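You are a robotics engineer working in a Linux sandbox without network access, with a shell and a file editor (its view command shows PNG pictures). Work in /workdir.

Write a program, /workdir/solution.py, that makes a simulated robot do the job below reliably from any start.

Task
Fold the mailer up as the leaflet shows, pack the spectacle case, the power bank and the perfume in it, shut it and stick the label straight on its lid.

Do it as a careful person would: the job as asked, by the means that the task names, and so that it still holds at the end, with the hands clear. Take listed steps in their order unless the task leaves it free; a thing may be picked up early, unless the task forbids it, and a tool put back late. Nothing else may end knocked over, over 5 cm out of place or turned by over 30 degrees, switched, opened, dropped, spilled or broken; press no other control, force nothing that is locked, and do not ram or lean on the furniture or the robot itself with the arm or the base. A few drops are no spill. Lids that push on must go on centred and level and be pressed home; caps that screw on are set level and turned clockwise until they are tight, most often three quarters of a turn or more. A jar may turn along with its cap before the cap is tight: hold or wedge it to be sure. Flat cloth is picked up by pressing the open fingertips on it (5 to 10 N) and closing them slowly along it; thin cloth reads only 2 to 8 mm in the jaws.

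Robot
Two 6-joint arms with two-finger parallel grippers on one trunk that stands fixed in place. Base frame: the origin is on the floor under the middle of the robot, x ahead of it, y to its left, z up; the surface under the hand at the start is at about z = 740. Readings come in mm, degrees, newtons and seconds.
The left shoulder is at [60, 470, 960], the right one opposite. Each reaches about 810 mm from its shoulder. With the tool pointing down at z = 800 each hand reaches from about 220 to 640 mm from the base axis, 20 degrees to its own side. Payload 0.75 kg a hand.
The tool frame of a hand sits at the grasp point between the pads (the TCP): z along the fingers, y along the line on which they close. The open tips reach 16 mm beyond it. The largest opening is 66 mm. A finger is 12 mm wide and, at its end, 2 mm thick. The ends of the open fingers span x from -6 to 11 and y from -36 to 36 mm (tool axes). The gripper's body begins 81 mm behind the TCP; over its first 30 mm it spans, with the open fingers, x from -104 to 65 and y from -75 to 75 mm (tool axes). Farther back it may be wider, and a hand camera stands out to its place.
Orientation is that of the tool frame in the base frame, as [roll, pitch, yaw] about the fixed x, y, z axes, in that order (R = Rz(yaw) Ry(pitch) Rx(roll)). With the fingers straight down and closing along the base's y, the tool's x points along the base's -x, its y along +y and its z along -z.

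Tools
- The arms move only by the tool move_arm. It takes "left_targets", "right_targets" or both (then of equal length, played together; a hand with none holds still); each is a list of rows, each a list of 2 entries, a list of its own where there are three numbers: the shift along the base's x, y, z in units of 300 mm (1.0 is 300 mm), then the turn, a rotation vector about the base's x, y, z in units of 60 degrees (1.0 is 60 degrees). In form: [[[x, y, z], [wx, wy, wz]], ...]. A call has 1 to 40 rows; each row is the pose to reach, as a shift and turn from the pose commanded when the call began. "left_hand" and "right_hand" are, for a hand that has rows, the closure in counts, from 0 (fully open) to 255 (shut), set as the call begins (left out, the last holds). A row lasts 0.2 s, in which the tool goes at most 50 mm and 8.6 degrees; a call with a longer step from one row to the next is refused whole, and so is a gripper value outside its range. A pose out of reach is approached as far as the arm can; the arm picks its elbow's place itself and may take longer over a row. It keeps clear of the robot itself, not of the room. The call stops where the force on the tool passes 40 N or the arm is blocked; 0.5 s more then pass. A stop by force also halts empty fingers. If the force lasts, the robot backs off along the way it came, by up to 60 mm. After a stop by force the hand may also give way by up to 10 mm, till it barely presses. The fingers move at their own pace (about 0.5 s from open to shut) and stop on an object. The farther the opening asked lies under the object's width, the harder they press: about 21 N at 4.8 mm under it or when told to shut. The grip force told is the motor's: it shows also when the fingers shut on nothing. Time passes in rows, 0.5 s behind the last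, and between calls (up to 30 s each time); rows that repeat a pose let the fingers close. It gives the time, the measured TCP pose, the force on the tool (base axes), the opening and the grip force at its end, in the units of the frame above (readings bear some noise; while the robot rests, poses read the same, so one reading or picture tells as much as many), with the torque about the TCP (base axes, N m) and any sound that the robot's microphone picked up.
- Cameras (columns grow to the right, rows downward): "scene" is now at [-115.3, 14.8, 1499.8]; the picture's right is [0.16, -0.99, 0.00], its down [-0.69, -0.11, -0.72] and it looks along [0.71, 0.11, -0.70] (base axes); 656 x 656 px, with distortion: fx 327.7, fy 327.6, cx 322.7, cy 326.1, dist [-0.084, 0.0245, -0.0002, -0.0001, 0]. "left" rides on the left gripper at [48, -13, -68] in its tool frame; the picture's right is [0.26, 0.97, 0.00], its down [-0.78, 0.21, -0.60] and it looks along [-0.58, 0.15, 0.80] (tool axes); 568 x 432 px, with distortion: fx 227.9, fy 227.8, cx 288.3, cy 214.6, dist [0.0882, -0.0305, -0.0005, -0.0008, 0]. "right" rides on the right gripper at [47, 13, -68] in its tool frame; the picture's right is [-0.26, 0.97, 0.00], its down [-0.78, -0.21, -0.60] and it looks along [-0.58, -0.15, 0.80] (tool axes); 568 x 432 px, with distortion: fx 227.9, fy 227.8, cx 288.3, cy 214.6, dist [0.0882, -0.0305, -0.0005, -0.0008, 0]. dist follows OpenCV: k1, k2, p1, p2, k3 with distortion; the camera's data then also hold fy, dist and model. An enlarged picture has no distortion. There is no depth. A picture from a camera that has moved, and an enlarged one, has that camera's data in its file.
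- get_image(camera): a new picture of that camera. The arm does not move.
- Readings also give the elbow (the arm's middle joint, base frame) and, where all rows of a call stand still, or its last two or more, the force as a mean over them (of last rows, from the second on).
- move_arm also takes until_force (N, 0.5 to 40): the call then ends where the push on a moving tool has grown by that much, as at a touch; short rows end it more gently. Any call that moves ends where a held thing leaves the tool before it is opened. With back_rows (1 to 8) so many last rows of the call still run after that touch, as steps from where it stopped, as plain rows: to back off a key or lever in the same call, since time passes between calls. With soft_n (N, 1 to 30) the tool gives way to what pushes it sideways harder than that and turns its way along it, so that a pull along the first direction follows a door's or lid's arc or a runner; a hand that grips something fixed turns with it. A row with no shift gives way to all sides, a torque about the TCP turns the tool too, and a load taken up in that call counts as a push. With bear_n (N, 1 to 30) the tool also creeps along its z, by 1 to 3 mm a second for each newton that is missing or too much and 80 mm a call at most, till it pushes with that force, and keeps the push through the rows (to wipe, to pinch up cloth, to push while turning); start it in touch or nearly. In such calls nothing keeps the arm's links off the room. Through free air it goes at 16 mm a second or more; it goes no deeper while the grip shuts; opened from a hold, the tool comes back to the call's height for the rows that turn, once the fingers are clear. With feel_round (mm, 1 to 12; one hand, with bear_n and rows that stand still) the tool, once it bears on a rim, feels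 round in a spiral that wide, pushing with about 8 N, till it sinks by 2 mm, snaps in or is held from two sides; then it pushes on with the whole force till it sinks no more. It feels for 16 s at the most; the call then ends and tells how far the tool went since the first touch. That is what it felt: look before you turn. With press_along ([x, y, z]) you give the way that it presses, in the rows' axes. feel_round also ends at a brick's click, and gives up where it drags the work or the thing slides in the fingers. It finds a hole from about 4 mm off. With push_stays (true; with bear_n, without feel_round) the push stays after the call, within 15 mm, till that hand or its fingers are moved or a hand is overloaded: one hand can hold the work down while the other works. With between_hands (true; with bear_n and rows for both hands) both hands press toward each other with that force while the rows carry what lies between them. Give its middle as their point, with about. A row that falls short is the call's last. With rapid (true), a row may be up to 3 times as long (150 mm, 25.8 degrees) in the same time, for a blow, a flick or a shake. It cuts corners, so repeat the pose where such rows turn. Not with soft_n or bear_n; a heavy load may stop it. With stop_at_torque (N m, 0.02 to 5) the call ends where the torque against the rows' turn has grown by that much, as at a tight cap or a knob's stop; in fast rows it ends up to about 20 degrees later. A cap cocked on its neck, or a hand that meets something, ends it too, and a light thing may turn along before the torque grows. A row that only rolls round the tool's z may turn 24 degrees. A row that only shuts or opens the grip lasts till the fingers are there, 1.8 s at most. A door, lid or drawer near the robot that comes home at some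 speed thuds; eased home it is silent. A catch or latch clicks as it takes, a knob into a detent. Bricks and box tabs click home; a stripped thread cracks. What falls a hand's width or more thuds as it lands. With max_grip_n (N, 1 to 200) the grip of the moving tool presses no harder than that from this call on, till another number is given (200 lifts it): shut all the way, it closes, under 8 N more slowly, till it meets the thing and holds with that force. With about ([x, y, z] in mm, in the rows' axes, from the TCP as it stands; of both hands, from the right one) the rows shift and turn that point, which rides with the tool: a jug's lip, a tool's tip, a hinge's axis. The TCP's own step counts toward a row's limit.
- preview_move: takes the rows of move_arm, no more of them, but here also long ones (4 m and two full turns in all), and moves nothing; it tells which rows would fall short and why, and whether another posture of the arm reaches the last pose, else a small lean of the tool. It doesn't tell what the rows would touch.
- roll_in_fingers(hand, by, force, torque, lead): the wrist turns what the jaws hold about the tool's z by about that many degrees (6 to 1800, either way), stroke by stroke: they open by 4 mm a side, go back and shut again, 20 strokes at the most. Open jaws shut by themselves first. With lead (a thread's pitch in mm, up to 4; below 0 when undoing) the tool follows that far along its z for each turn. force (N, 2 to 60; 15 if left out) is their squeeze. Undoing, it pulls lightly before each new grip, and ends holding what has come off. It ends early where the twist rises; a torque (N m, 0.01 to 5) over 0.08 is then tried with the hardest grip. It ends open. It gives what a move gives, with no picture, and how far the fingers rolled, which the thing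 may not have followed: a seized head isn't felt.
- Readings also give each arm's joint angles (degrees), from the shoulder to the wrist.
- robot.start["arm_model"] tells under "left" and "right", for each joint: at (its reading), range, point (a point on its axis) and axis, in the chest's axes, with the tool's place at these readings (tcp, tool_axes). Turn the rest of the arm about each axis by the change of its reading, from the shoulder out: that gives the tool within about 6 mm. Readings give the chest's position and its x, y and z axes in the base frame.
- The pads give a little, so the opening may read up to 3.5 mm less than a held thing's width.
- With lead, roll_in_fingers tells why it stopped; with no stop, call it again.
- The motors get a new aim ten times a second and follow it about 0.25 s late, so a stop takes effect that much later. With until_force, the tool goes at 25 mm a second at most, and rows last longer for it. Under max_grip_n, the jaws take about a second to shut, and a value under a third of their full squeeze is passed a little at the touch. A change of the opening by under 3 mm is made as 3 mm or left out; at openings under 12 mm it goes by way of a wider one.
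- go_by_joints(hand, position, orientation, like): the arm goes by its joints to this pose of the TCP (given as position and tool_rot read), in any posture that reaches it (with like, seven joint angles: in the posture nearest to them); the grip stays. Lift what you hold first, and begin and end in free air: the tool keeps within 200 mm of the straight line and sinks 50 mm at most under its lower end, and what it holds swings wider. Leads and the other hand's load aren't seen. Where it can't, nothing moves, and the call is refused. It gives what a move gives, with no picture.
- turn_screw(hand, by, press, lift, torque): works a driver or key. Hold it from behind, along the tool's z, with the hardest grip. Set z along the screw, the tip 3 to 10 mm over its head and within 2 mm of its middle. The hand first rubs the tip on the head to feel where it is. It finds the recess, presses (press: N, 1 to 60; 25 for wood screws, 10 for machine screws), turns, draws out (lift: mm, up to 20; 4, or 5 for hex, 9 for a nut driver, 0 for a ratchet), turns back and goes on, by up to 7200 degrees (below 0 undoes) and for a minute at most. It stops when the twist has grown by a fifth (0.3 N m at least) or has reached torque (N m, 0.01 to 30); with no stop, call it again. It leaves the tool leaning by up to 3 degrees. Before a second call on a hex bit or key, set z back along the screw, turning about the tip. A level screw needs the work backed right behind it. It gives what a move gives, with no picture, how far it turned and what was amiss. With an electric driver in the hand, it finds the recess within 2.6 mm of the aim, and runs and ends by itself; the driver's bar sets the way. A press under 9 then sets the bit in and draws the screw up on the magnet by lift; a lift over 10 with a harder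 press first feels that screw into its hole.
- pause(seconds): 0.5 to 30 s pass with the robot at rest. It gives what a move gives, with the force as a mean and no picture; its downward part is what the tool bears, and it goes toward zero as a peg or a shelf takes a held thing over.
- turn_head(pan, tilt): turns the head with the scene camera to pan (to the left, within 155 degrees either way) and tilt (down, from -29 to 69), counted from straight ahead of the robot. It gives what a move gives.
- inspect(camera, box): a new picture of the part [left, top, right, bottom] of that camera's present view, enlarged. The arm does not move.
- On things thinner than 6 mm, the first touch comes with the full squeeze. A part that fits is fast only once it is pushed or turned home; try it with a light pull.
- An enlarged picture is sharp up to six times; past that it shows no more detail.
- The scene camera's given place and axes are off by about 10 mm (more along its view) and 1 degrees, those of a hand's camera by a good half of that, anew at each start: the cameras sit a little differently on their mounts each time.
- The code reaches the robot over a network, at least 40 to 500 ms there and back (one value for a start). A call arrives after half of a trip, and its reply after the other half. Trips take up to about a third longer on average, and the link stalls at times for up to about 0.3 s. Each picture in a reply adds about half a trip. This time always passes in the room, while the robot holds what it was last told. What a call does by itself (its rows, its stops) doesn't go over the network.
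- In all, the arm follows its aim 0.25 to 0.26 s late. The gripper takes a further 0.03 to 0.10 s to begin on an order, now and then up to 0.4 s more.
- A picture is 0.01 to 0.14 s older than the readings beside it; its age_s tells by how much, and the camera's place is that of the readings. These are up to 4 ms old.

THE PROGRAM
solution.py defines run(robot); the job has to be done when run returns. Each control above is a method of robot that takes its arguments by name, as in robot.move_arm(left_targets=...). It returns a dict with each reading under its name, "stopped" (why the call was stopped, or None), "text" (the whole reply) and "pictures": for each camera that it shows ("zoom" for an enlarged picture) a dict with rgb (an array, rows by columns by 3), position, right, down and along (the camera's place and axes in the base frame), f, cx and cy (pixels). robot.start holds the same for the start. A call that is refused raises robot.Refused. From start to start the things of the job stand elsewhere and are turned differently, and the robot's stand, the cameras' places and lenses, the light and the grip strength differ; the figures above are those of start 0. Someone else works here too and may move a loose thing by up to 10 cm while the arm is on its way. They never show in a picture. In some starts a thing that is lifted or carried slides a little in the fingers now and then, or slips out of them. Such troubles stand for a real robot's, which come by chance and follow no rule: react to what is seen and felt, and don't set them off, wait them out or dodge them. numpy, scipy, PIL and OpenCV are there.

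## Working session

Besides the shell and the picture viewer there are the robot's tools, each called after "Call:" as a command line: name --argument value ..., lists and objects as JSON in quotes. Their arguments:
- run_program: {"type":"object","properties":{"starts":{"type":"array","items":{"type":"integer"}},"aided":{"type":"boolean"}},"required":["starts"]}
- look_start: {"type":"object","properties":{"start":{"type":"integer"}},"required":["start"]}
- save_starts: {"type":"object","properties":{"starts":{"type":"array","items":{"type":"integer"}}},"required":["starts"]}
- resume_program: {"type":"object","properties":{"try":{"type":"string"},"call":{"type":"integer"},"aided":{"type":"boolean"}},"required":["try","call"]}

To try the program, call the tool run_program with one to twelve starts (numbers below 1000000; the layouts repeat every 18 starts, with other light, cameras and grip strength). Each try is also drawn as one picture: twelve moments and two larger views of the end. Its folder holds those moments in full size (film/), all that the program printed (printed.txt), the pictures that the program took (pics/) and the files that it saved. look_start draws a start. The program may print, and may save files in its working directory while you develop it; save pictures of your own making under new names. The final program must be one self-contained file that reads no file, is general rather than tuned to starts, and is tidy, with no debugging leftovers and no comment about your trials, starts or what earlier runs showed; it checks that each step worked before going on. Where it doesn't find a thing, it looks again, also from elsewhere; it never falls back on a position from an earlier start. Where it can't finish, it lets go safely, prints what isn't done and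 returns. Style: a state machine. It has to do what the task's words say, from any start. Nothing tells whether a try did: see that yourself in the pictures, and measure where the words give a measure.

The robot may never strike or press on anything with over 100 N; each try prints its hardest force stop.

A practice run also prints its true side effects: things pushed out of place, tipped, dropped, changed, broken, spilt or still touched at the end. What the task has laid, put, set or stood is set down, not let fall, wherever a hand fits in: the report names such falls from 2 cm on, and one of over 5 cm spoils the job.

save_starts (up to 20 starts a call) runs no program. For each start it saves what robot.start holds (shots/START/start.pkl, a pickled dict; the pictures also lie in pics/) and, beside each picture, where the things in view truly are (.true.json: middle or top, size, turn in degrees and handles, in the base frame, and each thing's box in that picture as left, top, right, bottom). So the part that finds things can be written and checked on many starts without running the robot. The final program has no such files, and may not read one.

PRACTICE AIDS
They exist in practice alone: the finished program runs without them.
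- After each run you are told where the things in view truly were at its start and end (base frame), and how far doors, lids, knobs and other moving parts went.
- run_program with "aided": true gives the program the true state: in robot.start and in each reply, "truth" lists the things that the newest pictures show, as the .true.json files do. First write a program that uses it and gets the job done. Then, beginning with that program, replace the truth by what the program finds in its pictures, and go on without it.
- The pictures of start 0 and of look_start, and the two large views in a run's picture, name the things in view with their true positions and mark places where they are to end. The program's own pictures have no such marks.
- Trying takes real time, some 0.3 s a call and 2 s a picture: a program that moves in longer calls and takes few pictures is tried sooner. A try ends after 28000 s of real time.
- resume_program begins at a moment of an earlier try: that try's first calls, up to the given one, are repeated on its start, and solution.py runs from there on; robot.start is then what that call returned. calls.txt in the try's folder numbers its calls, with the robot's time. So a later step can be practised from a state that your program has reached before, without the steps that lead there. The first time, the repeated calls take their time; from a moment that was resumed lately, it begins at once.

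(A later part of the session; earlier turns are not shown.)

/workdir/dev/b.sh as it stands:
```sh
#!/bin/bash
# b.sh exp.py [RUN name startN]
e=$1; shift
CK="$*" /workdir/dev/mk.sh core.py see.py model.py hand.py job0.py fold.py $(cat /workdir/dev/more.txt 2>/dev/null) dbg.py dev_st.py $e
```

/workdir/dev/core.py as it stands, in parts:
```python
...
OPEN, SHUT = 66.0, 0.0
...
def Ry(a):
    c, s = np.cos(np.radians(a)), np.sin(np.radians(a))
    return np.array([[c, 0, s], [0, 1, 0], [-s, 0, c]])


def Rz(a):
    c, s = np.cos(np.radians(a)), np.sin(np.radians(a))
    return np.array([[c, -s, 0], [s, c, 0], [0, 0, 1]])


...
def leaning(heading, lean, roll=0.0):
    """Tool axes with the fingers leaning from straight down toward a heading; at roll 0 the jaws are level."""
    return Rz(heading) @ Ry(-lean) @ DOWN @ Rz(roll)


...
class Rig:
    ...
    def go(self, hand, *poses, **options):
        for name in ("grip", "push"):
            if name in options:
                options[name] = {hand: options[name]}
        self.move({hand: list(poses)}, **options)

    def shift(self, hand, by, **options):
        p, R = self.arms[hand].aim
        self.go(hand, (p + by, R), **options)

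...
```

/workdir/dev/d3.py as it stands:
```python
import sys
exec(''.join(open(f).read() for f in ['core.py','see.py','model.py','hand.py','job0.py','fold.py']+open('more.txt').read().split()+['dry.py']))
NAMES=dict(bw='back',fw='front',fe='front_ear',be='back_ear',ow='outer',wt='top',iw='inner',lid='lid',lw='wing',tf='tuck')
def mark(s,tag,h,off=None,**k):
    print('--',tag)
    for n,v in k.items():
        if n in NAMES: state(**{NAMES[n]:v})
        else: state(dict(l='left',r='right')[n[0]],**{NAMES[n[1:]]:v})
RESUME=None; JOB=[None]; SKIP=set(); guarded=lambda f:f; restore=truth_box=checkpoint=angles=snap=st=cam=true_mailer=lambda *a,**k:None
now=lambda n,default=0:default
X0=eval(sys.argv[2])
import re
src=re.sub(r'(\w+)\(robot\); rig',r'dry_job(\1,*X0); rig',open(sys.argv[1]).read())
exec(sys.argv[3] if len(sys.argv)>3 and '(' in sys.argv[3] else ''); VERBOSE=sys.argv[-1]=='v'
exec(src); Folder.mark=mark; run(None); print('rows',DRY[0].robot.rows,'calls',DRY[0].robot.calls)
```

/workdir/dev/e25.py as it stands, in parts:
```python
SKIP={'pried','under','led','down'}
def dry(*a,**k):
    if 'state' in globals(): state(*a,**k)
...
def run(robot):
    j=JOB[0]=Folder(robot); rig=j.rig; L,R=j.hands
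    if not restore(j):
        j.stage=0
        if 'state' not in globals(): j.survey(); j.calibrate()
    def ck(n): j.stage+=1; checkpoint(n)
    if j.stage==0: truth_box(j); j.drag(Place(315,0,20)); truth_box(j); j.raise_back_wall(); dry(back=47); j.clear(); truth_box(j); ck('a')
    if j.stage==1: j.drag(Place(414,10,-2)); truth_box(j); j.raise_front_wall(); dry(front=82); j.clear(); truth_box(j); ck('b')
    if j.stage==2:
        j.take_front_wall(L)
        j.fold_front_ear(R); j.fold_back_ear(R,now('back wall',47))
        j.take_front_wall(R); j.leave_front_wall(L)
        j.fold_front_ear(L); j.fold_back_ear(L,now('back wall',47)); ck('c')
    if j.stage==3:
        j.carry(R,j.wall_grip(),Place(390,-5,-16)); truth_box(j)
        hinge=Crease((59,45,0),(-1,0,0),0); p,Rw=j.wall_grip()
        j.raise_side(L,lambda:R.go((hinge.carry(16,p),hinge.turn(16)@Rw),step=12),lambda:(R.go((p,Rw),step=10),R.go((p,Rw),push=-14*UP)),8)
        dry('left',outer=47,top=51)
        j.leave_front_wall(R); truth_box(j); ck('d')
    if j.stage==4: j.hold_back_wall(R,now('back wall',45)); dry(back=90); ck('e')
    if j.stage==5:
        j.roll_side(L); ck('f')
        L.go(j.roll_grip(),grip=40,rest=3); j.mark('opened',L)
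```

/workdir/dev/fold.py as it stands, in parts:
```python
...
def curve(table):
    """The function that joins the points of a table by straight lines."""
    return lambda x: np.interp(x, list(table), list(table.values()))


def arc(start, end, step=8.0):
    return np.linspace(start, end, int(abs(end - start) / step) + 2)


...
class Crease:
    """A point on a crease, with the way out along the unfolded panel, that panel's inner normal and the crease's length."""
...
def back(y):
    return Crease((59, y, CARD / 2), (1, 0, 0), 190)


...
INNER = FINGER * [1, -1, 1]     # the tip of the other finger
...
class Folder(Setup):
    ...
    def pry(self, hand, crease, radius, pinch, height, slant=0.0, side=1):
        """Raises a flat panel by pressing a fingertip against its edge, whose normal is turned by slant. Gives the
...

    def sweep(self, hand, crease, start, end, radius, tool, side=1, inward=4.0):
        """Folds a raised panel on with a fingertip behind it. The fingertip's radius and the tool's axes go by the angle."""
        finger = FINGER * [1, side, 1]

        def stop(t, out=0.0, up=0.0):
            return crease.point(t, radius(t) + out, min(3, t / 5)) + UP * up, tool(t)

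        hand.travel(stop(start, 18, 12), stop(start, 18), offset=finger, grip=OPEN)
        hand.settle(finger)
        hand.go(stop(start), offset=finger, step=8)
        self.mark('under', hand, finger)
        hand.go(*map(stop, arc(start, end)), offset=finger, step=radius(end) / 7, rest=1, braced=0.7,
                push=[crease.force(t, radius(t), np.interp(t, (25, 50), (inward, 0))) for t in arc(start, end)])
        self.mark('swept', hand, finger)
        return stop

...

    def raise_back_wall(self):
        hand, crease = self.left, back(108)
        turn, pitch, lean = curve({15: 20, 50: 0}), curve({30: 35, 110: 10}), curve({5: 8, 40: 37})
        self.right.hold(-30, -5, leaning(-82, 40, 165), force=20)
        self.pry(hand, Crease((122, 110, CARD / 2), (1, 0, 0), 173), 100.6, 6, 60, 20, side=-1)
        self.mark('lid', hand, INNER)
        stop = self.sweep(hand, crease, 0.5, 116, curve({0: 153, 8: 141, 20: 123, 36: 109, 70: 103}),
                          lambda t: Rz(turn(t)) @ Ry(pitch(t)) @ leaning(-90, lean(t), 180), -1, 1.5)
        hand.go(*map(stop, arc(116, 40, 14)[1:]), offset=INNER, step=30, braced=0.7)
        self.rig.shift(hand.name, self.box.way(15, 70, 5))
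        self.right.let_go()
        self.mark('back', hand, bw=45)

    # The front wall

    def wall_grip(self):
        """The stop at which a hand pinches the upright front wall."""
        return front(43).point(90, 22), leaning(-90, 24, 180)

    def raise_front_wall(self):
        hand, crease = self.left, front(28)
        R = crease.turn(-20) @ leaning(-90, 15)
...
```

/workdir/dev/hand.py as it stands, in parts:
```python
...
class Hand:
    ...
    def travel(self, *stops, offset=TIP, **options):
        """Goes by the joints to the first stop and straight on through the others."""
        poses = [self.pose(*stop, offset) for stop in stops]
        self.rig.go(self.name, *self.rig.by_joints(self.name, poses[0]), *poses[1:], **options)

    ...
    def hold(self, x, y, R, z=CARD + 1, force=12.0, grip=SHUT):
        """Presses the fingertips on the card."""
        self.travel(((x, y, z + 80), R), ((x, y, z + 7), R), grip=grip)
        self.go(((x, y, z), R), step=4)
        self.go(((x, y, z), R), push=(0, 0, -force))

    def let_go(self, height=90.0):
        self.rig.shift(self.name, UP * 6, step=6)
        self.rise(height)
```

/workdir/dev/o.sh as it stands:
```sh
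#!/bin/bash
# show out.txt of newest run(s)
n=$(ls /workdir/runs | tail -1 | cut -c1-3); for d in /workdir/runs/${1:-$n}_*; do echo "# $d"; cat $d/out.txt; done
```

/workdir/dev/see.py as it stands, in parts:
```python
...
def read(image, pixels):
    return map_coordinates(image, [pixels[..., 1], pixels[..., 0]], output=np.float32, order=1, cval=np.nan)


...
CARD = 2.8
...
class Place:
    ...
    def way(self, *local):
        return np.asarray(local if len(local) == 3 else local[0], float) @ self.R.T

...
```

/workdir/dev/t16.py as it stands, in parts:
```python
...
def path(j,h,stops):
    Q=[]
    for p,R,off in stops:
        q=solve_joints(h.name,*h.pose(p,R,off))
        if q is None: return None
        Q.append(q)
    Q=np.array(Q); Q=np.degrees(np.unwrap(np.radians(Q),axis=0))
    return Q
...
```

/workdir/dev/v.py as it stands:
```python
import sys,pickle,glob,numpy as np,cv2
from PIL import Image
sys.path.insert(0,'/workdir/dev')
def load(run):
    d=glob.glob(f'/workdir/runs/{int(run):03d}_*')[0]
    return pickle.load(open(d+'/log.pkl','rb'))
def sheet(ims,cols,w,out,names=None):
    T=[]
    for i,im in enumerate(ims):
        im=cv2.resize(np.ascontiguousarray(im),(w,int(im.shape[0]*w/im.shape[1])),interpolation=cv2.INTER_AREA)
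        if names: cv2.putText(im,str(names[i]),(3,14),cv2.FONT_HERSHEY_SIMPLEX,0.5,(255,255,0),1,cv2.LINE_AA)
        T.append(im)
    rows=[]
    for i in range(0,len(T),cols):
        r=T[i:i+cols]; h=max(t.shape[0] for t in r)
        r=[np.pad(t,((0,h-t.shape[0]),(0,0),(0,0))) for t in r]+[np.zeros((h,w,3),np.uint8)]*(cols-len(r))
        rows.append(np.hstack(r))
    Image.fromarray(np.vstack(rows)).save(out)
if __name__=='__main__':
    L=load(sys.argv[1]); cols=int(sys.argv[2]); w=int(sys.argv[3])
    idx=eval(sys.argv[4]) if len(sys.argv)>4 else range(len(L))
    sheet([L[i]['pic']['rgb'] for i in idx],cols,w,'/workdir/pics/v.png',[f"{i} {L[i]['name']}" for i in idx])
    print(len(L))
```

Call:
run_program --starts '[8,7]' --aided true

```text
start 8: the program ran to its end; ended at 169 s after 88 calls; force stops 0; side effects: none; picture: runs/040_start8/film.png
truly, at the start (base frame, mm): mailer middle [331.0, 29.0, 741.0], turned -85.0 degrees; spectacle case middle [365.0, 404.0, 753.0], turned -94.0 degrees; mailer inside top [335.0, 29.0, 743.0], turned -85.0 degrees; power bank middle [522.0, 293.0, 750.0], turned -154.0 degrees; perfume middle [411.0, 292.0, 753.0], turned -17.0 degrees; label middle [397.0, -391.0, 815.0], turned -86.0 degrees; mailer left inner wall middle [315.0, 227.0, 741.0], turned to 0.0 degrees (shut 90.0, open 0.0); mailer right front ear middle [251.0, -99.0, 741.0], turned to -0.0 degrees (shut 90.0, open 0.0); mailer right outer wall middle [341.0, -101.0, 741.0], turned to -0.0 degrees (shut 90.0, open 0.0); mailer left wall top middle [318.0, 193.0, 741.0], turned to 0.0 degrees (shut 90.0, open 0.0); mailer front wall middle [241.0, 21.0, 741.0], turned to 0.0 degrees (shut 90.0, open 0.0); mailer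 left back ear middle [410.0, 156.0, 741.0], turned to 0.0 degrees (shut 90.0, open 0.0); mailer right wall top middle [343.0, -136.0, 741.0], turned to 0.0 degrees (shut 90.0, open 0.0); mailer left lid wing middle [501.0, 153.0, 741.0], turned to 0.0 degrees (shut 90.0, open 0.0); mailer right inner wall middle [346.0, -170.0, 741.0], turned to 0.0 degrees (shut 90.0, open 0.0); mailer left outer wall middle [320.0, 158.0, 741.0], turned to -0.0 degrees (shut 90.0, open 0.0)
truly, at the end (base frame, mm): mailer middle [315.0, -2.0, 741.0], turned -71.0 degrees; spectacle case middle [365.0, 404.0, 753.0], turned -94.0 degrees; mailer inside top [319.0, -1.0, 743.0], turned -71.0 degrees; power bank middle [522.0, 293.0, 750.0], turned -154.0 degrees; perfume middle [411.0, 292.0, 753.0], turned -17.0 degrees; label middle [397.0, -391.0, 815.0], turned -86.0 degrees; mailer front wall middle [230.0, -31.0, 742.0], turned to 0.2 degrees (shut 90.0, open 0.0); mailer left back ear middle [361.0, 141.0, 742.0], turned to -0.0 degrees (shut 90.0, open 0.0); mailer left lid wing middle [451.0, 160.0, 742.0], turned to 0.9 degrees (shut 90.0, open 0.0); mailer back wall middle [401.0, 27.0, 742.0], turned to 0.1 degrees (shut 90.0, open 0.0); mailer right outer wall middle [357.0, -125.0, 742.0], turned to 0.1 degrees (shut 90.0, open 0.0); mailer right front ear middle [270.0, -146.0, 742.0], turned to 0.0 degrees (shut 90.0, open 0.0); mailer left front ear middle [192.0, 84.0, 742.0], turned to 0.0 degrees (shut 90.0, open 0.0); mailer left outer wall middle [274.0, 121.0, 742.0], turned to 0.0 degrees (shut 90.0, open 0.0); mailer left inner wall middle [252.0, 186.0, 742.0], turned to -0.0 degrees (shut 90.0, open 0.0); mailer left wall top middle [263.0, 154.0, 742.0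], turned to 0.3 degrees (shut 90.0, open 0.0)
truly, parts that move: mailer left inner wall turns from 90 (shut) to 0 (open) degrees: 0 at the start, 0 to 0 on the way, -0 at the end; mailer right front ear turns from 90 (shut) to 0 (open) degrees: -0 at the start, -0 to -0 on the way, 0 at the end; mailer right outer wall turns from 90 (shut) to 0 (open) degrees: -0 at the start, -0 to 0.1 on the way, 0.1 at the end; mailer left wall top turns from 90 (shut) to 0 (open) degrees: 0 at the start, 0 to 0.3 on the way, 0.3 at the end; mailer front wall turns from 90 (shut) to 0 (open) degrees: 0 at the start, 0 to 0.2 on the way, 0.2 at the end; mailer left back ear turns from 90 (shut) to 0 (open) degrees: 0 at the start, 0 to 0 on the way, -0 at the end; mailer right wall top turns from 90 (shut) to 0 (open) degrees: 0 at the start, 0 to 0.3 on the way, 0.3 at the end; mailer left lid wing turns from 90 (shut) to 0 (open) degrees: 0 at the start, 0 to 4 on the way, 0.9 at the end

start 7: the program ran to its end; ended at 165 s after 95 calls; force stops 0; side effects: none; picture: runs/040_start7/film.png
truly, at the start (base frame, mm): mailer middle [281.0, 89.0, 741.0], turned -102.0 degrees; spectacle case middle [409.0, 370.0, 753.0], turned 28.0 degrees; mailer inside top [285.0, 88.0, 743.0], turned -102.0 degrees; power bank middle [546.0, 279.0, 750.0], turned -176.0 degrees; perfume middle [550.0, 370.0, 753.0], turned -109.0 degrees; label middle [240.0, -293.0, 815.0], turned -127.0 degrees; mailer left inner wall middle [323.0, 283.0, 741.0], turned to 0.0 degrees (shut 90.0, open 0.0); mailer left wall top middle [315.0, 250.0, 741.0], turned to 0.0 degrees (shut 90.0, open 0.0); mailer right outer wall middle [253.0, -38.0, 741.0], turned to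 -0.0 degrees (shut 90.0, open 0.0); mailer right back ear middle [343.0, -49.0, 741.0], turned to 0.0 degrees (shut 90.0, open 0.0); mailer right wall top middle [246.0, -73.0, 741.0], turned to 0.0 degrees (shut 90.0, open 0.0); mailer left outer wall middle [308.0, 216.0, 741.0], turned to -0.0 degrees (shut 90.0, open 0.0); mailer right inner wall middle [239.0, -106.0, 741.0], turned to 0.0 degrees (shut 90.0, open 0.0); mailer left front ear middle [219.0, 226.0, 741.0], turned to -0.0 degrees (shut 90.0, open 0.0); mailer back wall middle [369.0, 70.0, 741.0], turned to -0.0 degrees (shut 90.0, open 0.0); mailer left back ear middle [393.0, 188.0, 741.0], turned to 0.0 degrees (shut 90.0, open 0.0)
truly, at the end (base frame, mm): mailer middle [304.0, 3.0, 742.0], turned -70.0 degrees; spectacle case middle [409.0, 370.0, 753.0], turned 28.0 degrees; mailer inside top [308.0, 4.0, 743.0], turned -70.0 degrees; power bank middle [546.0, 279.0, 750.0], turned -176.0 degrees; label middle [240.0, -293.0, 815.0], turned -127.0 degrees; mailer left lid wing middle [418.0, 162.0, 784.0], turned to 0.2 degrees (shut 90.0, open 0.0); mailer front wall middle [219.0, -28.0, 742.0], turned to 0.3 degrees (shut 90.0, open 0.0); mailer left back ear middle [346.0, 147.0, 742.0], turned to 0.0 degrees (shut 90.0, open 0.0); mailer back wall middle [389.0, 34.0, 742.0], turned to -0.0 degrees (shut 90.0, open 0.0); mailer right outer wall middle [348.0, -120.0, 742.0], turned to 0.1 degrees (shut 90.0, open 0.0); mailer right front ear middle [262.0, -142.0, 742.0], turned to 0.0 degrees (shut 90.0, open 0.0); mailer left outer wall middle [259.0, 125.0, 742.0], turned to 0.0 degrees (shut 90.0, open 0.0); mailer left front ear middle [179.0, 86.0, 742.0], turned to 0.0 degrees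 (shut 90.0, open 0.0); mailer left wall top middle [247.0, 158.0, 742.0], turned to 0.3 degrees (shut 90.0, open 0.0); mailer left inner wall middle [236.0, 190.0, 742.0], turned to -0.0 degrees (shut 90.0, open 0.0); mailer right wall top middle [360.0, -152.0, 742.0], turned to 0.3 degrees (shut 90.0, open 0.0)
truly, parts that move: mailer left inner wall turns from 90 (shut) to 0 (open) degrees: 0 at the start, 0 to 0 on the way, -0 at the end; mailer left wall top turns from 90 (shut) to 0 (open) degrees: 0 at the start, 0 to 0.4 on the way, 0.3 at the end; mailer right outer wall turns from 90 (shut) to 0 (open) degrees: -0 at the start, -0 to 0.1 on the way, 0.1 at the end; mailer right back ear turns from 90 (shut) to 0 (open) degrees: 0 at the start, 0 to 0 on the way, 0 at the end; mailer right wall top turns from 90 (shut) to 0 (open) degrees: 0 at the start, 0 to 0.3 on the way, 0.3 at the end; mailer left outer wall turns from 90 (shut) to 0 (open) degrees: -0 at the start, -0 to 0.1 on the way, 0 at the end; mailer right inner wall turns from 90 (shut) to 0 (open) degrees: 0 at the start, 0 to 0 on the way, -0 at the end; mailer left front ear turns from 90 (shut) to 0 (open) degrees: -0 at the start, -0 to -0 on the way, 0 at the end
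```

```bash
cd /workdir/dev; ./o.sh | sed 's/[a-z]*=-\?[0-9]*? //g'; python3 - <<'E'
import pickle,sys
sys.path.insert(0,'.')
from v import sheet
A=[pickle.load(open(f'/workdir/runs/040_start{s}/log.pkl','rb')) for s in (8,7)]
ims=[];names=[]
for L in A:
    for e in L[-4:]: ims.append(e['pic']['rgb']); names.append(e['name'])
sheet(ims,4,400,'/workdir/pics/v.png',names)
E
```

```text
# /workdir/runs/040_start7
cal [1.6 0.7 1.2 1.9 0.7 1.8 0.8 1.7 0.6 1.1 0.9 1.4 0.7 0.6 0.7 1.7 0.5 0.6] [280.1  88.  740. ] -12.1 [281.  89. -12.]
box [280.1  88.  -12.1] 
box [308.1   3.   16.5] 
   pry 3.1/6.1 3.8/1.2 3.6/-1.2 3.8/-1.5 3.9/-1.3 4.3/-1.3 5.0/-1.1 9.8/-1.1 14.8/-1.1 22.5/-0.8 27.8/-0.4 34.6/0.2 40.6/1.1 47.8/1.9 53.1/2.5 59.3/3.3 65.5/4.2
lid l [224.8 115.   49.2] F [-3.9  3.7  1.4] g 65.9 bw=1 llw=1 lid=-1 [308.   3.  17.] t 0
swept l [ 11.  108.5  91.3] F [ 1.8 -3.4 -2.2] g 65.9 [304.   2.  20.] t 0
back l [128.4 175.7  90.4] F [ 2.5 -1.4 -2.9] g 65.9 [304.   3.  20.] t 0
TROUBLE mailer back wall is -0.0
real 234 robot 164.7 calls 95
# /workdir/runs/040_start8
cal [0.9 0.7 0.7 0.7 1.  1.1 2.1 0.7 0.3 0.6 0.9 1.1 2.4 1.3 1.8 0.6 0.4] [334.   30.6 740. ] 5.3 [331.  29.   5.]
box [334.   30.6   5.3] 
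box [321.    0.6  17.8] 
   pry 2.3/6.2 2.6/1.4 2.6/0.5 2.6/0.5 5.3/0.7 5.4/0.5 6.4/0.6 12.9/0.8 18.0/0.9 21.3/0.8 28.3/1.2 35.1/1.9 41.4/2.6 47.9/3.4 53.1/3.9 55.3/-22.9
lid l [227.7 113.8  44. ] F [-3.7  4.9  1.7] g 65.8 llw=1 [318.  -1.  18.] t 0
swept l [  8.4 108.8  91.7] F [ 1.2 -3.4 -1.7] g 65.8 [316.  -2.  19.] t 0
back l [127.9 176.2  90.8] F [ 1.7 -1.6 -2.9] g 65.8 llw=1 [315.  -2.  19.] t 0
TROUBLE mailer back wall is 0.1
real 236 robot 168.3 calls 88
```

View /workdir/pics/v.png

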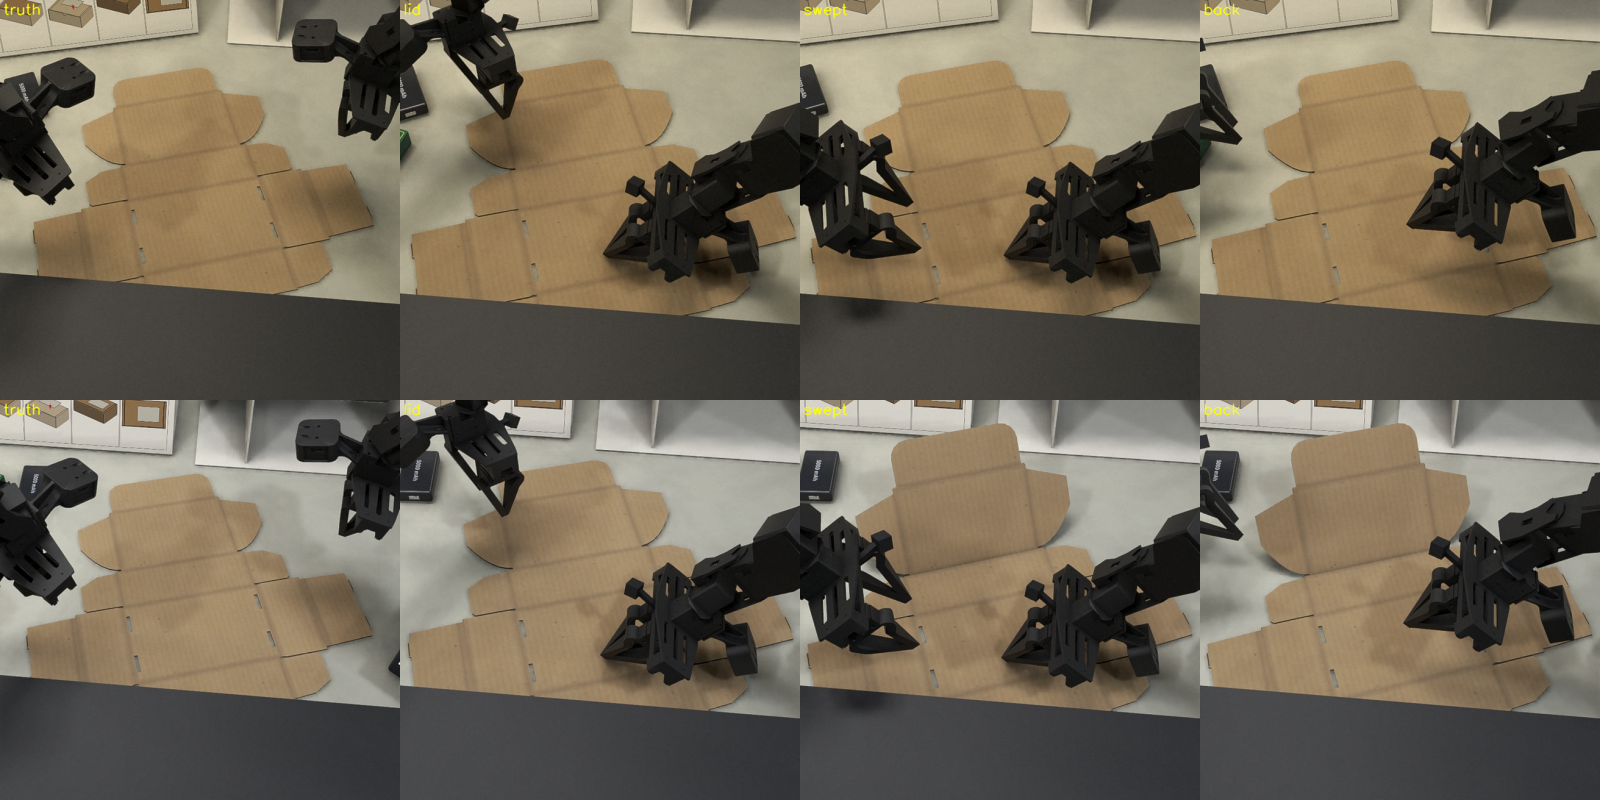

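```bash
cd /workdir/dev; python3 - <<'E'
s=open('fold.py').read()
a=s.index("    def raise_back_wall(self):"); b=s.index("    # The front wall")
s=s[:a]+'''    def lift_lid(self):
        self.right.hold(100, 55, leaning(-70, 40, 165), force=20)
        self.pry(self.left, Crease((122, 110, CARD / 2), (1, 0, 0), 173), 100.6, 10, 60, 20, side=-1)
        self.right.let_go(40)
        self.mark('lid', self.left, INNER)

    def raise_back_wall(self):
        hand, crease = self.left, back(106)
        turn, pitch, lean = curve({15: 20, 50: 0}), curve({35: 40, 110: 10}), curve({5: 8, 45: 37})
        self.right.hold(-30, -5, leaning(-82, 40, 165), force=16)
        stop = self.sweep(hand, crease, 0.5, 116, curve({0: 146, 32: 133, 75: 103}),
                          lambda t: Rz(turn(t)) @ Ry(pitch(t)) @ leaning(-90, lean(t), 180), -1, 0, 28)
        hand.go(*map(stop, arc(116, 40, 14)[1:]), offset=INNER, step=30, braced=0.7)
        self.rig.shift(hand.name, self.box.way(15, 70, 5))
        self.right.let_go()
        self.mark('back', hand, bw=45)

'''+s[b:]
s=s.replace("def sweep(self, hand, crease, start, end, radius, tool, side=1, inward=4.0):","def sweep(self, hand, crease, start, end, radius, tool, side=1, inward=4.0, run_up=18.0):")
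s=s.replace("hand.travel(stop(start, 18, 12), stop(start, 18), offset=finger, grip=OPEN)","hand.travel(stop(start, run_up, 12), stop(start, run_up), offset=finger, grip=OPEN)")
open('fold.py','w').write(s)
s=open('e25.py').read()
s=s.replace("j.raise_back_wall(); dry","j.lift_lid(); dry(lid=14); j.raise_back_wall(); dry")
s=s.replace("SKIP={'pried','under','led','down'}","SKIP={'led','down'}")
open('e25.py','w').write(s)
E
python3 d3.py e25.py 331,29,5 2>&1 | head -24; ./b.sh e25.py
```

```text
pry:857 l n=1 [169.  98.  68.] [ 37.  39.  78.   8.  65. 164.]  ROOM=11
   pry 0.5/7.0 0.5/0.0 0.5/0.0 0.5/0.0 2.5/0.0 5.5/0.0 10.5/0.0 15.5/-0.0 21.5/0.0 27.5/-0.0 33.5/-0.0 39.5/0.0 45.5/-0.0 51.5/-0.0 57.5/0.0 63.5/0.0
-- pried
pry:866 l n=7 [195. 103.  52.] [ 33.  43.  74.  11.  67. 158.]  ROOM=11
-- lid
sweep:876 l n=7 [208.  97.  25.] [ 21.  56.  65.  40.  77. 139.] items=4
sweep:878 l n=4 [180.  97.  24.] [ 23.  52.  73.  41.  73. 137.] items=4
-- under
sweep:880 l n=31 [-17. 106. 101.] [ 53.  11. 129.  74.  19.  98.] items=8 l.wing/finger=1
-- swept
-- back
hold:652 r n=2 [ 34. -35.   4.] [39. 49. 83. 59. 34. 39.] r.back ear/block=5
hold:653 r n=6 [ 34. -35.   4.] [39. 49. 83. 59. 34. 39.] r.back ear/block=5
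pry:848 l n=3 [-89. -25.   9.] [ 66.  49.  72. -17.  54. -16.] other=20
pry:848 r n=3 [ 34. -35.   4.] [39. 49. 83. 59. 34. 39.] other=20 r.back ear/block=5
pry:848 l n=2 [-89. -25.   9.] [ 66.  49.  72. -17.  54. -16.] other=20
pry:848 r n=2 [ 34. -35.   4.] [39. 49. 83. 59. 34. 39.] other=20 r.back ear/block=5
pry:857 l n=3 [-89. -25.   9.] [ 66.  49.  72. -17.  54. -16.] other=20
pry:857 r n=3 [ 34. -35.   4.] [39. 49. 83. 59. 34. 39.] other=20 r.back ear/block=5
pry:857 l n=1 [-89. -25.  11.] [ 66.  49.  71. -16.  54. -17.] other=19
pry:857 r n=1 [ 34. -35.   4.] [39. 49. 83. 59. 34. 39.] other=19 r.back ear/block=5
pry:857 l n=1 [-88. -25.  14.] [ 66.  49.  71. -16.  55. -17.] other=18
pry:857 r n=1 [ 34. -35.   4.] [39. 49. 83. 59. 34. 39.] other=18 r.back ear/block=5
pry:857 l n=1 [-88. -25.  18.] [ 66.  49.  70. -14.  56. -19.] other=16
```

Call:
run_program --starts '[8,7,5]' --aided true

```text
start 8: the program ran to its end; ended at 174 s after 90 calls; force stops 0; side effects: none; picture: runs/041_start8/film.png
truly, at the start (base frame, mm): mailer middle [331.0, 29.0, 741.0], turned -85.0 degrees; spectacle case middle [365.0, 404.0, 753.0], turned -94.0 degrees; mailer inside top [335.0, 29.0, 743.0], turned -85.0 degrees; power bank middle [522.0, 293.0, 750.0], turned -154.0 degrees; perfume middle [411.0, 292.0, 753.0], turned -17.0 degrees; label middle [397.0, -391.0, 815.0], turned -86.0 degrees; mailer left inner wall middle [315.0, 227.0, 741.0], turned to 0.0 degrees (shut 90.0, open 0.0); mailer right front ear middle [251.0, -99.0, 741.0], turned to -0.0 degrees (shut 90.0, open 0.0); mailer right outer wall middle [341.0, -101.0, 741.0], turned to -0.0 degrees (shut 90.0, open 0.0); mailer left wall top middle [318.0, 193.0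, 741.0], turned to 0.0 degrees (shut 90.0, open 0.0); mailer front wall middle [241.0, 21.0, 741.0], turned to 0.0 degrees (shut 90.0, open 0.0); mailer left back ear middle [410.0, 156.0, 741.0], turned to 0.0 degrees (shut 90.0, open 0.0); mailer right wall top middle [343.0, -136.0, 741.0], turned to 0.0 degrees (shut 90.0, open 0.0); mailer left lid wing middle [501.0, 153.0, 741.0], turned to 0.0 degrees (shut 90.0, open 0.0); mailer right inner wall middle [346.0, -170.0, 741.0], turned to 0.0 degrees (shut 90.0, open 0.0); mailer left outer wall middle [320.0, 158.0, 741.0], turned to -0.0 degrees (shut 90.0, open 0.0)
truly, at the end (base frame, mm): mailer middle [315.0, -5.0, 741.0], turned -70.0 degrees; spectacle case middle [365.0, 404.0, 753.0], turned -94.0 degrees; mailer inside top [319.0, -3.0, 743.0], turned -70.0 degrees; power bank middle [522.0, 293.0, 750.0], turned -154.0 degrees; perfume middle [411.0, 292.0, 753.0], turned -17.0 degrees; label middle [397.0, -391.0, 815.0], turned -86.0 degrees; mailer front wall middle [230.0, -35.0, 742.0], turned to 0.0 degrees (shut 90.0, open 0.0); mailer left lid wing middle [447.0, 161.0, 742.0], turned to 1.2 degrees (shut 90.0, open 0.0); mailer left back ear middle [358.0, 140.0, 742.0], turned to 0.0 degrees (shut 90.0, open 0.0); mailer back wall middle [400.0, 26.0, 742.0], turned to 0.0 degrees (shut 90.0, open 0.0); mailer right outer wall middle [359.0, -127.0, 742.0], turned to 0.0 degrees (shut 90.0, open 0.0); mailer right front ear middle [273.0, -149.0, 742.0], turned to 0.0 degrees (shut 90.0, open 0.0); mailer left outer wall middle [271.0, 118.0, 742.0], turned to 0.0 degrees (shut 90.0, open 0.0); mailer left front ear middle [190.0, 79.0, 742.0], turned to 0.0 degrees (shut 90.0, open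 0.0); mailer right wall top middle [371.0, -160.0, 742.0], turned to 0.3 degrees (shut 90.0, open 0.0); mailer right back ear middle [440.0, -88.0, 742.0], turned to 0.1 degrees (shut 90.0, open 0.0)
truly, parts that move: mailer left inner wall turns from 90 (shut) to 0 (open) degrees: 0 at the start, 0 to 0 on the way, -0 at the end; mailer right front ear turns from 90 (shut) to 0 (open) degrees: -0 at the start, -0 to -0 on the way, 0 at the end; mailer right outer wall turns from 90 (shut) to 0 (open) degrees: -0 at the start, -0 to -0 on the way, 0 at the end; mailer left wall top turns from 90 (shut) to 0 (open) degrees: 0 at the start, 0 to 0.3 on the way, 0.3 at the end; mailer front wall turns from 90 (shut) to 0 (open) degrees: 0 at the start, 0 to 0 on the way, 0 at the end; mailer left back ear turns from 90 (shut) to 0 (open) degrees: 0 at the start, 0 to 0 on the way, 0 at the end; mailer right wall top turns from 90 (shut) to 0 (open) degrees: 0 at the start, 0 to 0.3 on the way, 0.3 at the end; mailer left lid wing turns from 90 (shut) to 0 (open) degrees: 0 at the start, 0 to 1.2 on the way, 1.2 at the end

start 7: the program ran to its end; ended at 230 s after 138 calls; force stops 1, the hardest at 41 N; side effects: lp box is still touched; picture: runs/041_start7/film.png
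truly, at the start (base frame, mm): mailer middle [281.0, 89.0, 741.0], turned -102.0 degrees; spectacle case middle [409.0, 370.0, 753.0], turned 28.0 degrees; mailer inside top [285.0, 88.0, 743.0], turned -102.0 degrees; power bank middle [546.0, 279.0, 750.0], turned -176.0 degrees; perfume middle [550.0, 370.0, 753.0], turned -109.0 degrees; label middle [240.0, -293.0, 815.0], turned -127.0 degrees; mailer left inner wall middle [323.0, 283.0, 741.0], turned to 0.0 degrees (shut 90.0, open 0.0); mailer left wall top middle [315.0, 250.0, 741.0], turned to 0.0 degrees (shut 90.0, open 0.0); mailer right outer wall middle [253.0, -38.0, 741.0], turned to -0.0 degrees (shut 90.0, open 0.0); mailer right back ear middle [343.0, -49.0, 741.0], turned to 0.0 degrees (shut 90.0, open 0.0); mailer right wall top middle [246.0, -73.0, 741.0], turned to 0.0 degrees (shut 90.0, open 0.0); mailer left outer wall middle [308.0, 216.0, 741.0], turned to -0.0 degrees (shut 90.0, open 0.0); mailer right inner wall middle [239.0, -106.0, 741.0], turned to 0.0 degrees (shut 90.0, open 0.0); mailer left front ear middle [219.0, 226.0, 741.0], turned to -0.0 degrees (shut 90.0, open 0.0); mailer back wall middle [369.0, 70.0, 741.0], turned to -0.0 degrees (shut 90.0, open 0.0); mailer left back ear middle [393.0, 188.0, 741.0], turned to 0.0 degrees (shut 90.0, open 0.0)
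truly, at the end (base frame, mm): mailer middle [417.0, 6.0, 741.0], turned -90.0 degrees; spectacle case middle [409.0, 370.0, 753.0], turned 28.0 degrees; mailer inside top [421.0, 6.0, 743.0], turned -90.0 degrees; power bank middle [546.0, 279.0, 750.0], turned -176.0 degrees; perfume middle [550.0, 370.0, 753.0], turned -109.0 degrees; label middle [240.0, -293.0, 815.0], turned -127.0 degrees; mailer front wall middle [327.0, 5.0, 745.0], turned to 6.4 degrees (shut 90.0, open 0.0); mailer back wall middle [501.0, 6.0, 761.0], turned to 38.7 degrees (shut 90.0, open 0.0); mailer right back ear middle [500.0, -115.0, 760.0], turned to 0.1 degrees (shut 90.0, open 0.0); mailer right outer wall middle [417.0, -124.0, 742.0], turned to 0.0 degrees (shut 90.0, open 0.0); mailer left front ear middle [328.0, 127.0, 745.0], turned to 0.0 degrees (shut 90.0, open 0.0); mailer right wall top middle [417.0, -159.0, 742.0], turned to 0.3 degrees (shut 90.0, open 0.0); mailer right front ear middle [328.0, -116.0, 745.0], turned to 0.0 degrees (shut 90.0, open 0.0); mailer lid middle [566.0, 6.0, 821.0], turned to 5.4 degrees (shut 90.0, open 0.0); mailer left outer wall middle [417.0, 136.0, 742.0], turned to 0.0 degrees (shut 90.0, open 0.0); mailer right lid wing middle [567.0, -105.0, 821.0], turned to 0.1 degrees (shut 90.0, open 0.0)
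truly, parts that move: mailer left inner wall turns from 90 (shut) to 0 (open) degrees: 0 at the start, 0 to 0 on the way, -0 at the end; mailer left wall top turns from 90 (shut) to 0 (open) degrees: 0 at the start, 0 to 0.6 on the way, 0.6 at the end; mailer right outer wall turns from 90 (shut) to 0 (open) degrees: -0 at the start, -0 to -0 on the way, 0 at the end; mailer right back ear turns from 90 (shut) to 0 (open) degrees: 0 at the start, 0 to 0.1 on the way, 0.1 at the end; mailer right wall top turns from 90 (shut) to 0 (open) degrees: 0 at the start, 0 to 0.3 on the way, 0.3 at the end; mailer left outer wall turns from 90 (shut) to 0 (open) degrees: -0 at the start, -0.1 to -0 on the way, 0 at the end; mailer right inner wall turns from 90 (shut) to 0 (open) degrees: 0 at the start, 0 to 0 on the way, -0 at the end; mailer left front ear turns from 90 (shut) to 0 (open) degrees: -0 at the start, -0 to -0 on the way, 0 at the end

start 5: the program ran to its end; ended at 361 s after 224 calls; force stops 0; side effects: lp box right back ear is still touched; lp box left inner is still touched; picture: runs/041_start5/film.png
truly, at the start (base frame, mm): mailer middle [298.0, 5.0, 741.0], turned -68.0 degrees; spectacle case middle [339.0, 521.0, 753.0], turned 92.0 degrees; mailer inside top [302.0, 6.0, 743.0], turned -68.0 degrees; power bank middle [429.0, 335.0, 750.0], turned 102.0 degrees; perfume middle [271.0, 335.0, 753.0], turned -89.0 degrees; label middle [349.0, -355.0, 815.0], turned -51.0 degrees; mailer right outer wall middle [346.0, -116.0, 741.0], turned to -0.0 degrees (shut 90.0, open 0.0); mailer back wall middle [383.0, 38.0, 741.0], turned to -0.0 degrees (shut 90.0, open 0.0); mailer right back ear middle [426.0, -75.0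, 741.0], turned to 0.0 degrees (shut 90.0, open 0.0); mailer right wall top middle [359.0, -148.0, 741.0], turned to 0.0 degrees (shut 90.0, open 0.0); mailer front wall middle [214.0, -28.0, 741.0], turned to 0.0 degrees (shut 90.0, open 0.0); mailer right front ear middle [260.0, -141.0, 741.0], turned to -0.0 degrees (shut 90.0, open 0.0); mailer right inner wall middle [372.0, -180.0, 741.0], turned to 0.0 degrees (shut 90.0, open 0.0); mailer right lid wing middle [506.0, -31.0, 741.0], turned to 0.0 degrees (shut 90.0, open 0.0); mailer lid middle [465.0, 71.0, 741.0], turned to -0.0 degrees (shut 90.0, open 0.0); mailer left back ear middle [336.0, 151.0, 741.0], turned to 0.0 degrees (shut 90.0, open 0.0)
truly, at the end (base frame, mm): mailer middle [406.0, -26.0, 741.0], turned -111.0 degrees; spectacle case middle [339.0, 521.0, 753.0], turned 92.0 degrees; mailer inside top [410.0, -28.0, 743.0], turned -111.0 degrees; power bank middle [429.0, 335.0, 750.0], turned 102.0 degrees; perfume middle [271.0, 335.0, 753.0], turned -89.0 degrees; label middle [349.0, -355.0, 815.0], turned -51.0 degrees; mailer right back ear middle [400.0, -127.0, 771.0], turned to 88.2 degrees (shut 90.0, open 0.0); mailer left inner wall middle [458.0, 107.0, 822.0], turned to 14.4 degrees (shut 90.0, open 0.0); mailer left wall top middle [459.0, 108.0, 788.0], turned to 36.7 degrees (shut 90.0, open 0.0); mailer right outer wall middle [359.0, -147.0, 742.0], turned to 0.4 degrees (shut 90.0, open 0.0); mailer right wall top middle [346.0, -180.0, 742.0], turned to 0.1 degrees (shut 90.0, open 0.0); mailer left outer wall middle [450.0, 87.0, 763.0], turned to 43.4 degrees (shut 90.0, open 0.0); mailer right lid wing middle [412.0, -147.0, 862.0], turned to 0.1 degrees (shut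 90.0, open 0.0); mailer left front ear middle [402.0, 78.0, 778.0], turned to 87.4 degrees (shut 90.0, open 0.0); mailer back wall middle [460.0, -47.0, 773.0], turned to 92.2 degrees (shut 90.0, open 0.0); mailer left lid wing middle [490.0, 59.0, 862.0], turned to 7.4 degrees (shut 90.0, open 0.0)
truly, parts that move: mailer right outer wall turns from 90 (shut) to 0 (open) degrees: -0 at the start, -0 to 1 on the way, 0.4 at the end; mailer back wall turns from 90 (shut) to 0 (open) degrees: -0 at the start, -0 to 99.8 on the way, 92.2 at the end; mailer right back ear turns from 90 (shut) to 0 (open) degrees: 0 at the start, -2.7 to 163.6 on the way, 88.2 at the end; mailer right wall top turns from 90 (shut) to 0 (open) degrees: 0 at the start, 0 to 0.2 on the way, 0.1 at the end; mailer front wall turns from 90 (shut) to 0 (open) degrees: 0 at the start, 0 to 144.4 on the way, 74.8 at the end; mailer right front ear turns from 90 (shut) to 0 (open) degrees: -0 at the start, -35.9 to 164.9 on the way, 87.9 at the end; mailer right inner wall turns from 90 (shut) to 0 (open) degrees: 0 at the start, -0.1 to 0 on the way, -0.1 at the end; mailer right lid wing turns from 90 (shut) to 0 (open) degrees: 0 at the start, 0 to 0.1 on the way, 0.1 at the end
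```

```bash
cd /workdir/dev; ./o.sh | sed 's/[a-z]*=-\?[0-9]*? //g'
```

```text
# /workdir/runs/041_start5
cal [2.3 1.2 1.3 1.3 1.5 1.6 1.6 0.7 1.2 0.9 0.8 1.  1.4 1.3 1.8 0.5 0.3] [301.2  11.  740. ] 22.7 [298.   5.  22.]
box [301.2  11.   22.7] 
box [314.2  -3.   20.1] 
   pry 2.7/7.4 3.1/4.1 3.0/3.8 2.9/1.5 2.9/1.4 3.3/1.2 3.4/1.2 4.2/0.9 8.0/-0.2 12.5/-1.7 16.6/-1.9 19.9/-1.8 25.7/-1.8 30.1/-1.9 36.1/-1.8 40.5/-1.9 48.3/-37.2
pried l [172.3  91.1  48.3] F [ 2.3 -5.  -2.1] g 65.6 llw=1 lid=4 [311. -13.  22.] t 0
lid l [230.5 113.9  37.1] F [-2.   4.4  1.6] g 65.6 llw=1 lid=4 [310. -13.  22.] t 0
under l [213.4 112.6   4.1] F [ 7.1 -3.6  0.7] g 65.6 llw=1 lid=5 [311. -12.  21.] t 0
swept l [ 19.2 110.3  92.3] F [ 4.5 -2.1  0.8] g 66.0 bw=100 llw=20 lid=14 [310. -13.  22.] t 0
back l [144.7 177.5 102.7] F [ 3.1 -1.7 -2.3] g 65.6 bw=44 llw=7 lid=7 [309. -15.  22.] t 0
box [312.2  -9.   23.3] llw=7 lid=7?
## checkpoint a 101 160.6
box [412.2   4.   -0.6] llw=7 lid=7?
   pry -1.8/8.3 -1.9/7.4 -1.8/5.2 -1.8/4.0 -1.8/1.9 -1.6/-0.6 -1.0/-0.5 0.0/-0.3 3.4/-0.3 8.6/-0.1 13.8/-0.0 18.8/0.2 27.5/-32.3
pried l [-66.2   2.8  27.5] F [ 0.5  1.7 -1.8] g 66.0 bw=38 fw=5 lid=6 [410.  -1.  -2.] t 0
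under l [-120.3   26.5    1.5] F [-5.4  5.7  4.9] g 66.0 bw=38 fw=5 lid=6 [410.  -1.  -2.] t 0
swept l [-16.2  27.1  28.1] F [-7.3  5.4 14.1] g 66.0 bw=39 fw=144 lfe=-20 lid=6 rfe=-36 [418.  -3.  -4.] t 0
released l [-72.   29.3  42.2] F [ 3.1 -4.5 -2.6] g 66.0 bw=39 fw=74 lfe=-7 lid=6 rfe=-15 [418.  -3.  -4.] t 0
box [421.2   3.   -2.4] lfe=-7 rfe=-15
## checkpoint b 147 225.9
squeezed r [-57.4  64.9  28.1] F [-4.6  3.   1.7] g 12.6 bw=37 fw=89 lfe=-6 rfe=165 [417.  -7.  -4.] t 0
ear r [-62.6 113.9  99. ] F [ 0.3 -0.9 -2.4] g 65.6 bw=37 fw=89 lfe=-6 rfe=88 [417.  -7.  -4.] t 0
under r [ 85.1 150.    8.9] F [-4.8  6.1  1.5] g 66.0 bw=37 fw=89 lfe=-6 rbe=-2 rfe=88 [418.  -6.  -3.] t 0
over r [72.9 60.2 26.3] F [-4.   3.3  2. ] g 65.6 bw=33 fw=89 lfe=-6 lid=5 rbe=164 rfe=88 [419.  -4.  -2.] t 0
ear r [ 56.6  88.7 116.9] F [-0.8 -0.4 -2.8] g 65.6 bw=33 fw=89 lfe=-6 lid=5 rbe=86 rfe=88 [419.  -4.  -2.] t 0
squeezed l [-55.8  65.8  32.1] F [-2.8  3.9  2. ] g 15.3 fw=90 lfe=160 rbe=86 rfe=88 [418.  -4.  -1.] t 0
ear l [-62.8 114.3 102.4] F [ 0.8 -1.  -3.2] g 65.8 bw=33 fw=90 lfe=87 rbe=86 rfe=88 [418.  -4.  -1.] t 0
under l [ 84.7 151.3  10.5] F [-3.9  5.   1.4] g 66.0 bw=33 fw=90 lbe=-2 lfe=87 llw=6 rfe=88 [419.  -5.  -2.] t 0
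over l [72.9 59.9 27.6] F [-4.1  4.1  1.9] g 65.6 bw=34 fw=90 lbe=159 lfe=87 llw=6 lid=5 rbe=86 rfe=88 [420.  -7.  -3.] t 0
ear l [ 56.8  90.5 118.8] F [-0.1 -0.6 -2. ] g 65.8 bw=33 fw=90 lbe=83 lfe=87 llw=6 rbe=86 rfe=88 [420.  -7.  -3.] t 0
## checkpoint c 190 307.3
box [390.2  -5.  -14. ] bw=35 fw=90 lbe=83 lfe=87 llw=6 rbe=85 rfe=88
under l [ -9.  215.1  11.2] F [ 1.2  0.6 -2.4] g 65.8 fw=88 lbe=83 lfe=87 rbe=85 rfe=88 row=1 [394. -14. -16.] t 17
curled l [-6.9 60.9 66.1] F [-5.2  3.3  5.7] g 65.5 bw=35 fw=90 lbe=95 lfe=91 liw=37 low=90 lwt=62 rfe=88 row=1 [391. -16. -16.] t 0
side l [ -7.5 163.9 151.1] F [ 0.   0.2 -2.2] g 65.8 bw=34 fw=90 lfe=87 liw=16 low=46 lwt=29 rbe=85 rfe=88 row=1 [391. -16. -16.] t 0
box [393.2 -10.  -14.3] fw=75 lbe=83 lfe=87 liw=16 low=45 lwt=29 rbe=85 rfe=88
## checkpoint d 212 336.6
pinched r [69.7 95.1 48.9] F [-2.3  2.2  1.9] g 2.0 bw=35 liw=16 lwt=29 lid=5 rbe=90 rfe=88 [390. -16. -15.] t 0
upright r [24.8 95.  37.9] F [-2.9  3.1 24.9] g 2.0 bw=92 liw=16 llw=6 lid=5 rbe=91 rfe=88 [389. -16. -16.] t 0
## checkpoint e 222 356.1
   STOP 224 stopped in row 12 (left hand): the arm was blocked; the commanded pose is now the measured one
TROUBLE stopped in row 12 (left hand): the arm was blocked; the commanded pose is now the measured one
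real 515 robot 360.8 calls 224
# /workdir/runs/041_start7
cal [1.8 0.6 1.1 1.7 0.7 1.8 0.7 1.6 0.7 1.2 0.9 1.2 0.7 0.7 0.8 1.7 0.6 0.6] [279.6  87.8 740. ] -12.1 [281.  89. -12.]
box [279.6  87.8 -12.1] 
box [307.6   1.8  16.6] 
   pry 4.0/7.4 4.5/3.6 4.2/-0.2 4.5/-0.7 4.6/-1.1 4.7/-1.1 4.8/-1.8 8.4/-2.6 13.1/-3.1 17.4/-3.2 22.7/-3.0 28.3/-3.2 33.3/-3.4 39.6/-3.6 44.4/-3.6 50.7/-26.7
pried l [183.9  95.2  50.7] F [ 3.2 -5.8 -1.5] g 65.9 llw=1 lid=3 [308.  -1.  19.] t 0
lid l [228.4 113.   40.1] F [-2.7  2.7  0.6] g 65.9 llw=1 lid=4 [307.  -2.  19.] t 0
under l [215.9 113.3   4.9] F [ 8.5 -1.8  1.2] g 65.9 llw=1 lid=4 [307.  -3.  19.] t 0
swept l [ 16.1 108.8  94.7] F [ 4.6 -3.1  0.7] g 66.1 bw=102 llw=13 lid=14 [307.  -4.  19.] t 0
back l [145.1 177.1 102.8] F [ 2.1 -2.3 -2.7] g 65.9 bw=45 llw=1 lid=7 [306.  -5.  20.] t 0
box [304.6  -6.2  19.2] llw=1 lid=7?
## checkpoint a 104 181.6
box [415.6   3.8  -0.3] llw=1 lid=7?
   pry 2.5/7.5 2.6/6.3 2.6/1.6 2.4/0.8 2.4/0.3 2.5/0.5 3.3/0.4 7.6/0.4 12.3/0.7 16.5/0.6 21.5/0.5 28.7/1.1 41.1/-23.8
pried l [-61.1  -0.6  41.1] F [-2.1  6.  -0.1] g 65.9 bw=39 fw=6 lid=5 [417.   5.   0.] t 0
   STOP 138 stopped in row 3 (left hand): the force on the tool passed its limit at 41 N (the readings are from after the stop); the commanded pose is now the measured one
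TROUBLE stopped in row 3 (left hand): the force on the tool passed its limit at 41 N (the readings are from after the stop); the commanded pose is now the measured one
real 243 robot 230.2 calls 138
# /workdir/runs/041_start8
cal [1.  0.7 0.7 0.7 1.3 1.1 2.4 0.6 0.4 0.6 0.7 1.  2.1 1.2 2.  0.6 0.6] [334.   30.6 740. ] 5.3 [331.  29.   5.]
box [334.   30.6   5.3] 
box [320.   -0.4  18.3] 
   pry 2.1/7.0 2.5/5.9 2.5/2.3 2.5/2.0 3.8/0.6 4.2/0.5 4.2/0.4 7.3/-1.5 9.6/-2.0
pried l [218.9 113.4   9.6] F [ 9.7 -0.4 -3.4] g 66.0 llw=1 lid=4 [317.  -4.  20.] t 0
lid l [236.7 113.8  13.3] F [-2.2  2.1  0.7] g 65.8 llw=1 [316.  -6.  20.] t 0
under l [219.  113.3   3.4] F [11.2 -3.4 -0.9] g 66.0 llw=1 [316.  -4.  19.] t 0
swept l [  8.3 107.8  91.1] F [ 1.4 -2.6 -2.4] g 65.8 [316.  -4.  20.] t 0
back l [143.2 174.9 105.5] F [ 2.8 -2.2 -2.7] g 65.8 llw=1 [315.  -5.  20.] t 0
TROUBLE mailer back wall is 0.0
real 163 robot 173.3 calls 90
```

```bash
cd /workdir/dev
tail -8 ../runs/041_start7/calls.txt | cut -c1-200; tail -4 ../runs/041_start5/calls.txt | cut -c1-200; ls ../runs/041_start5/film; python3 - <<'E'
import pickle,sys
sys.path.insert(0,'.')
from v import sheet
from PIL import Image
import numpy as np,glob
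L=pickle.load(open('/workdir/runs/041_start5/log.pkl','rb'))
ims=[e['pic']['rgb'] for e in L[-6:]]; names=[e['name'] for e in L[-6:]]
sheet(ims,3,520,'/workdir/pics/v.png',names)
E
```

```text
131 221.8 s move_arm
132 221.9 s inspect
133 223.9 s move_arm
134 225.5 s move_arm
135 226.6 s move_arm
136 227.7 s move_arm
137 228.8 s move_arm
138 230.2 s move_arm
221 355.0 s inspect
222 356.1 s pause
223 357.8 s move_arm
224 360.8 s move_arm
00_0s.png
01_13s.png
02_42s.png
03_64s.png
04_85s.png
05_116s.png
06_136s.png
07_180s.png
08_214s.png
09_255s.png
10_315s.png
11_361s.png
```

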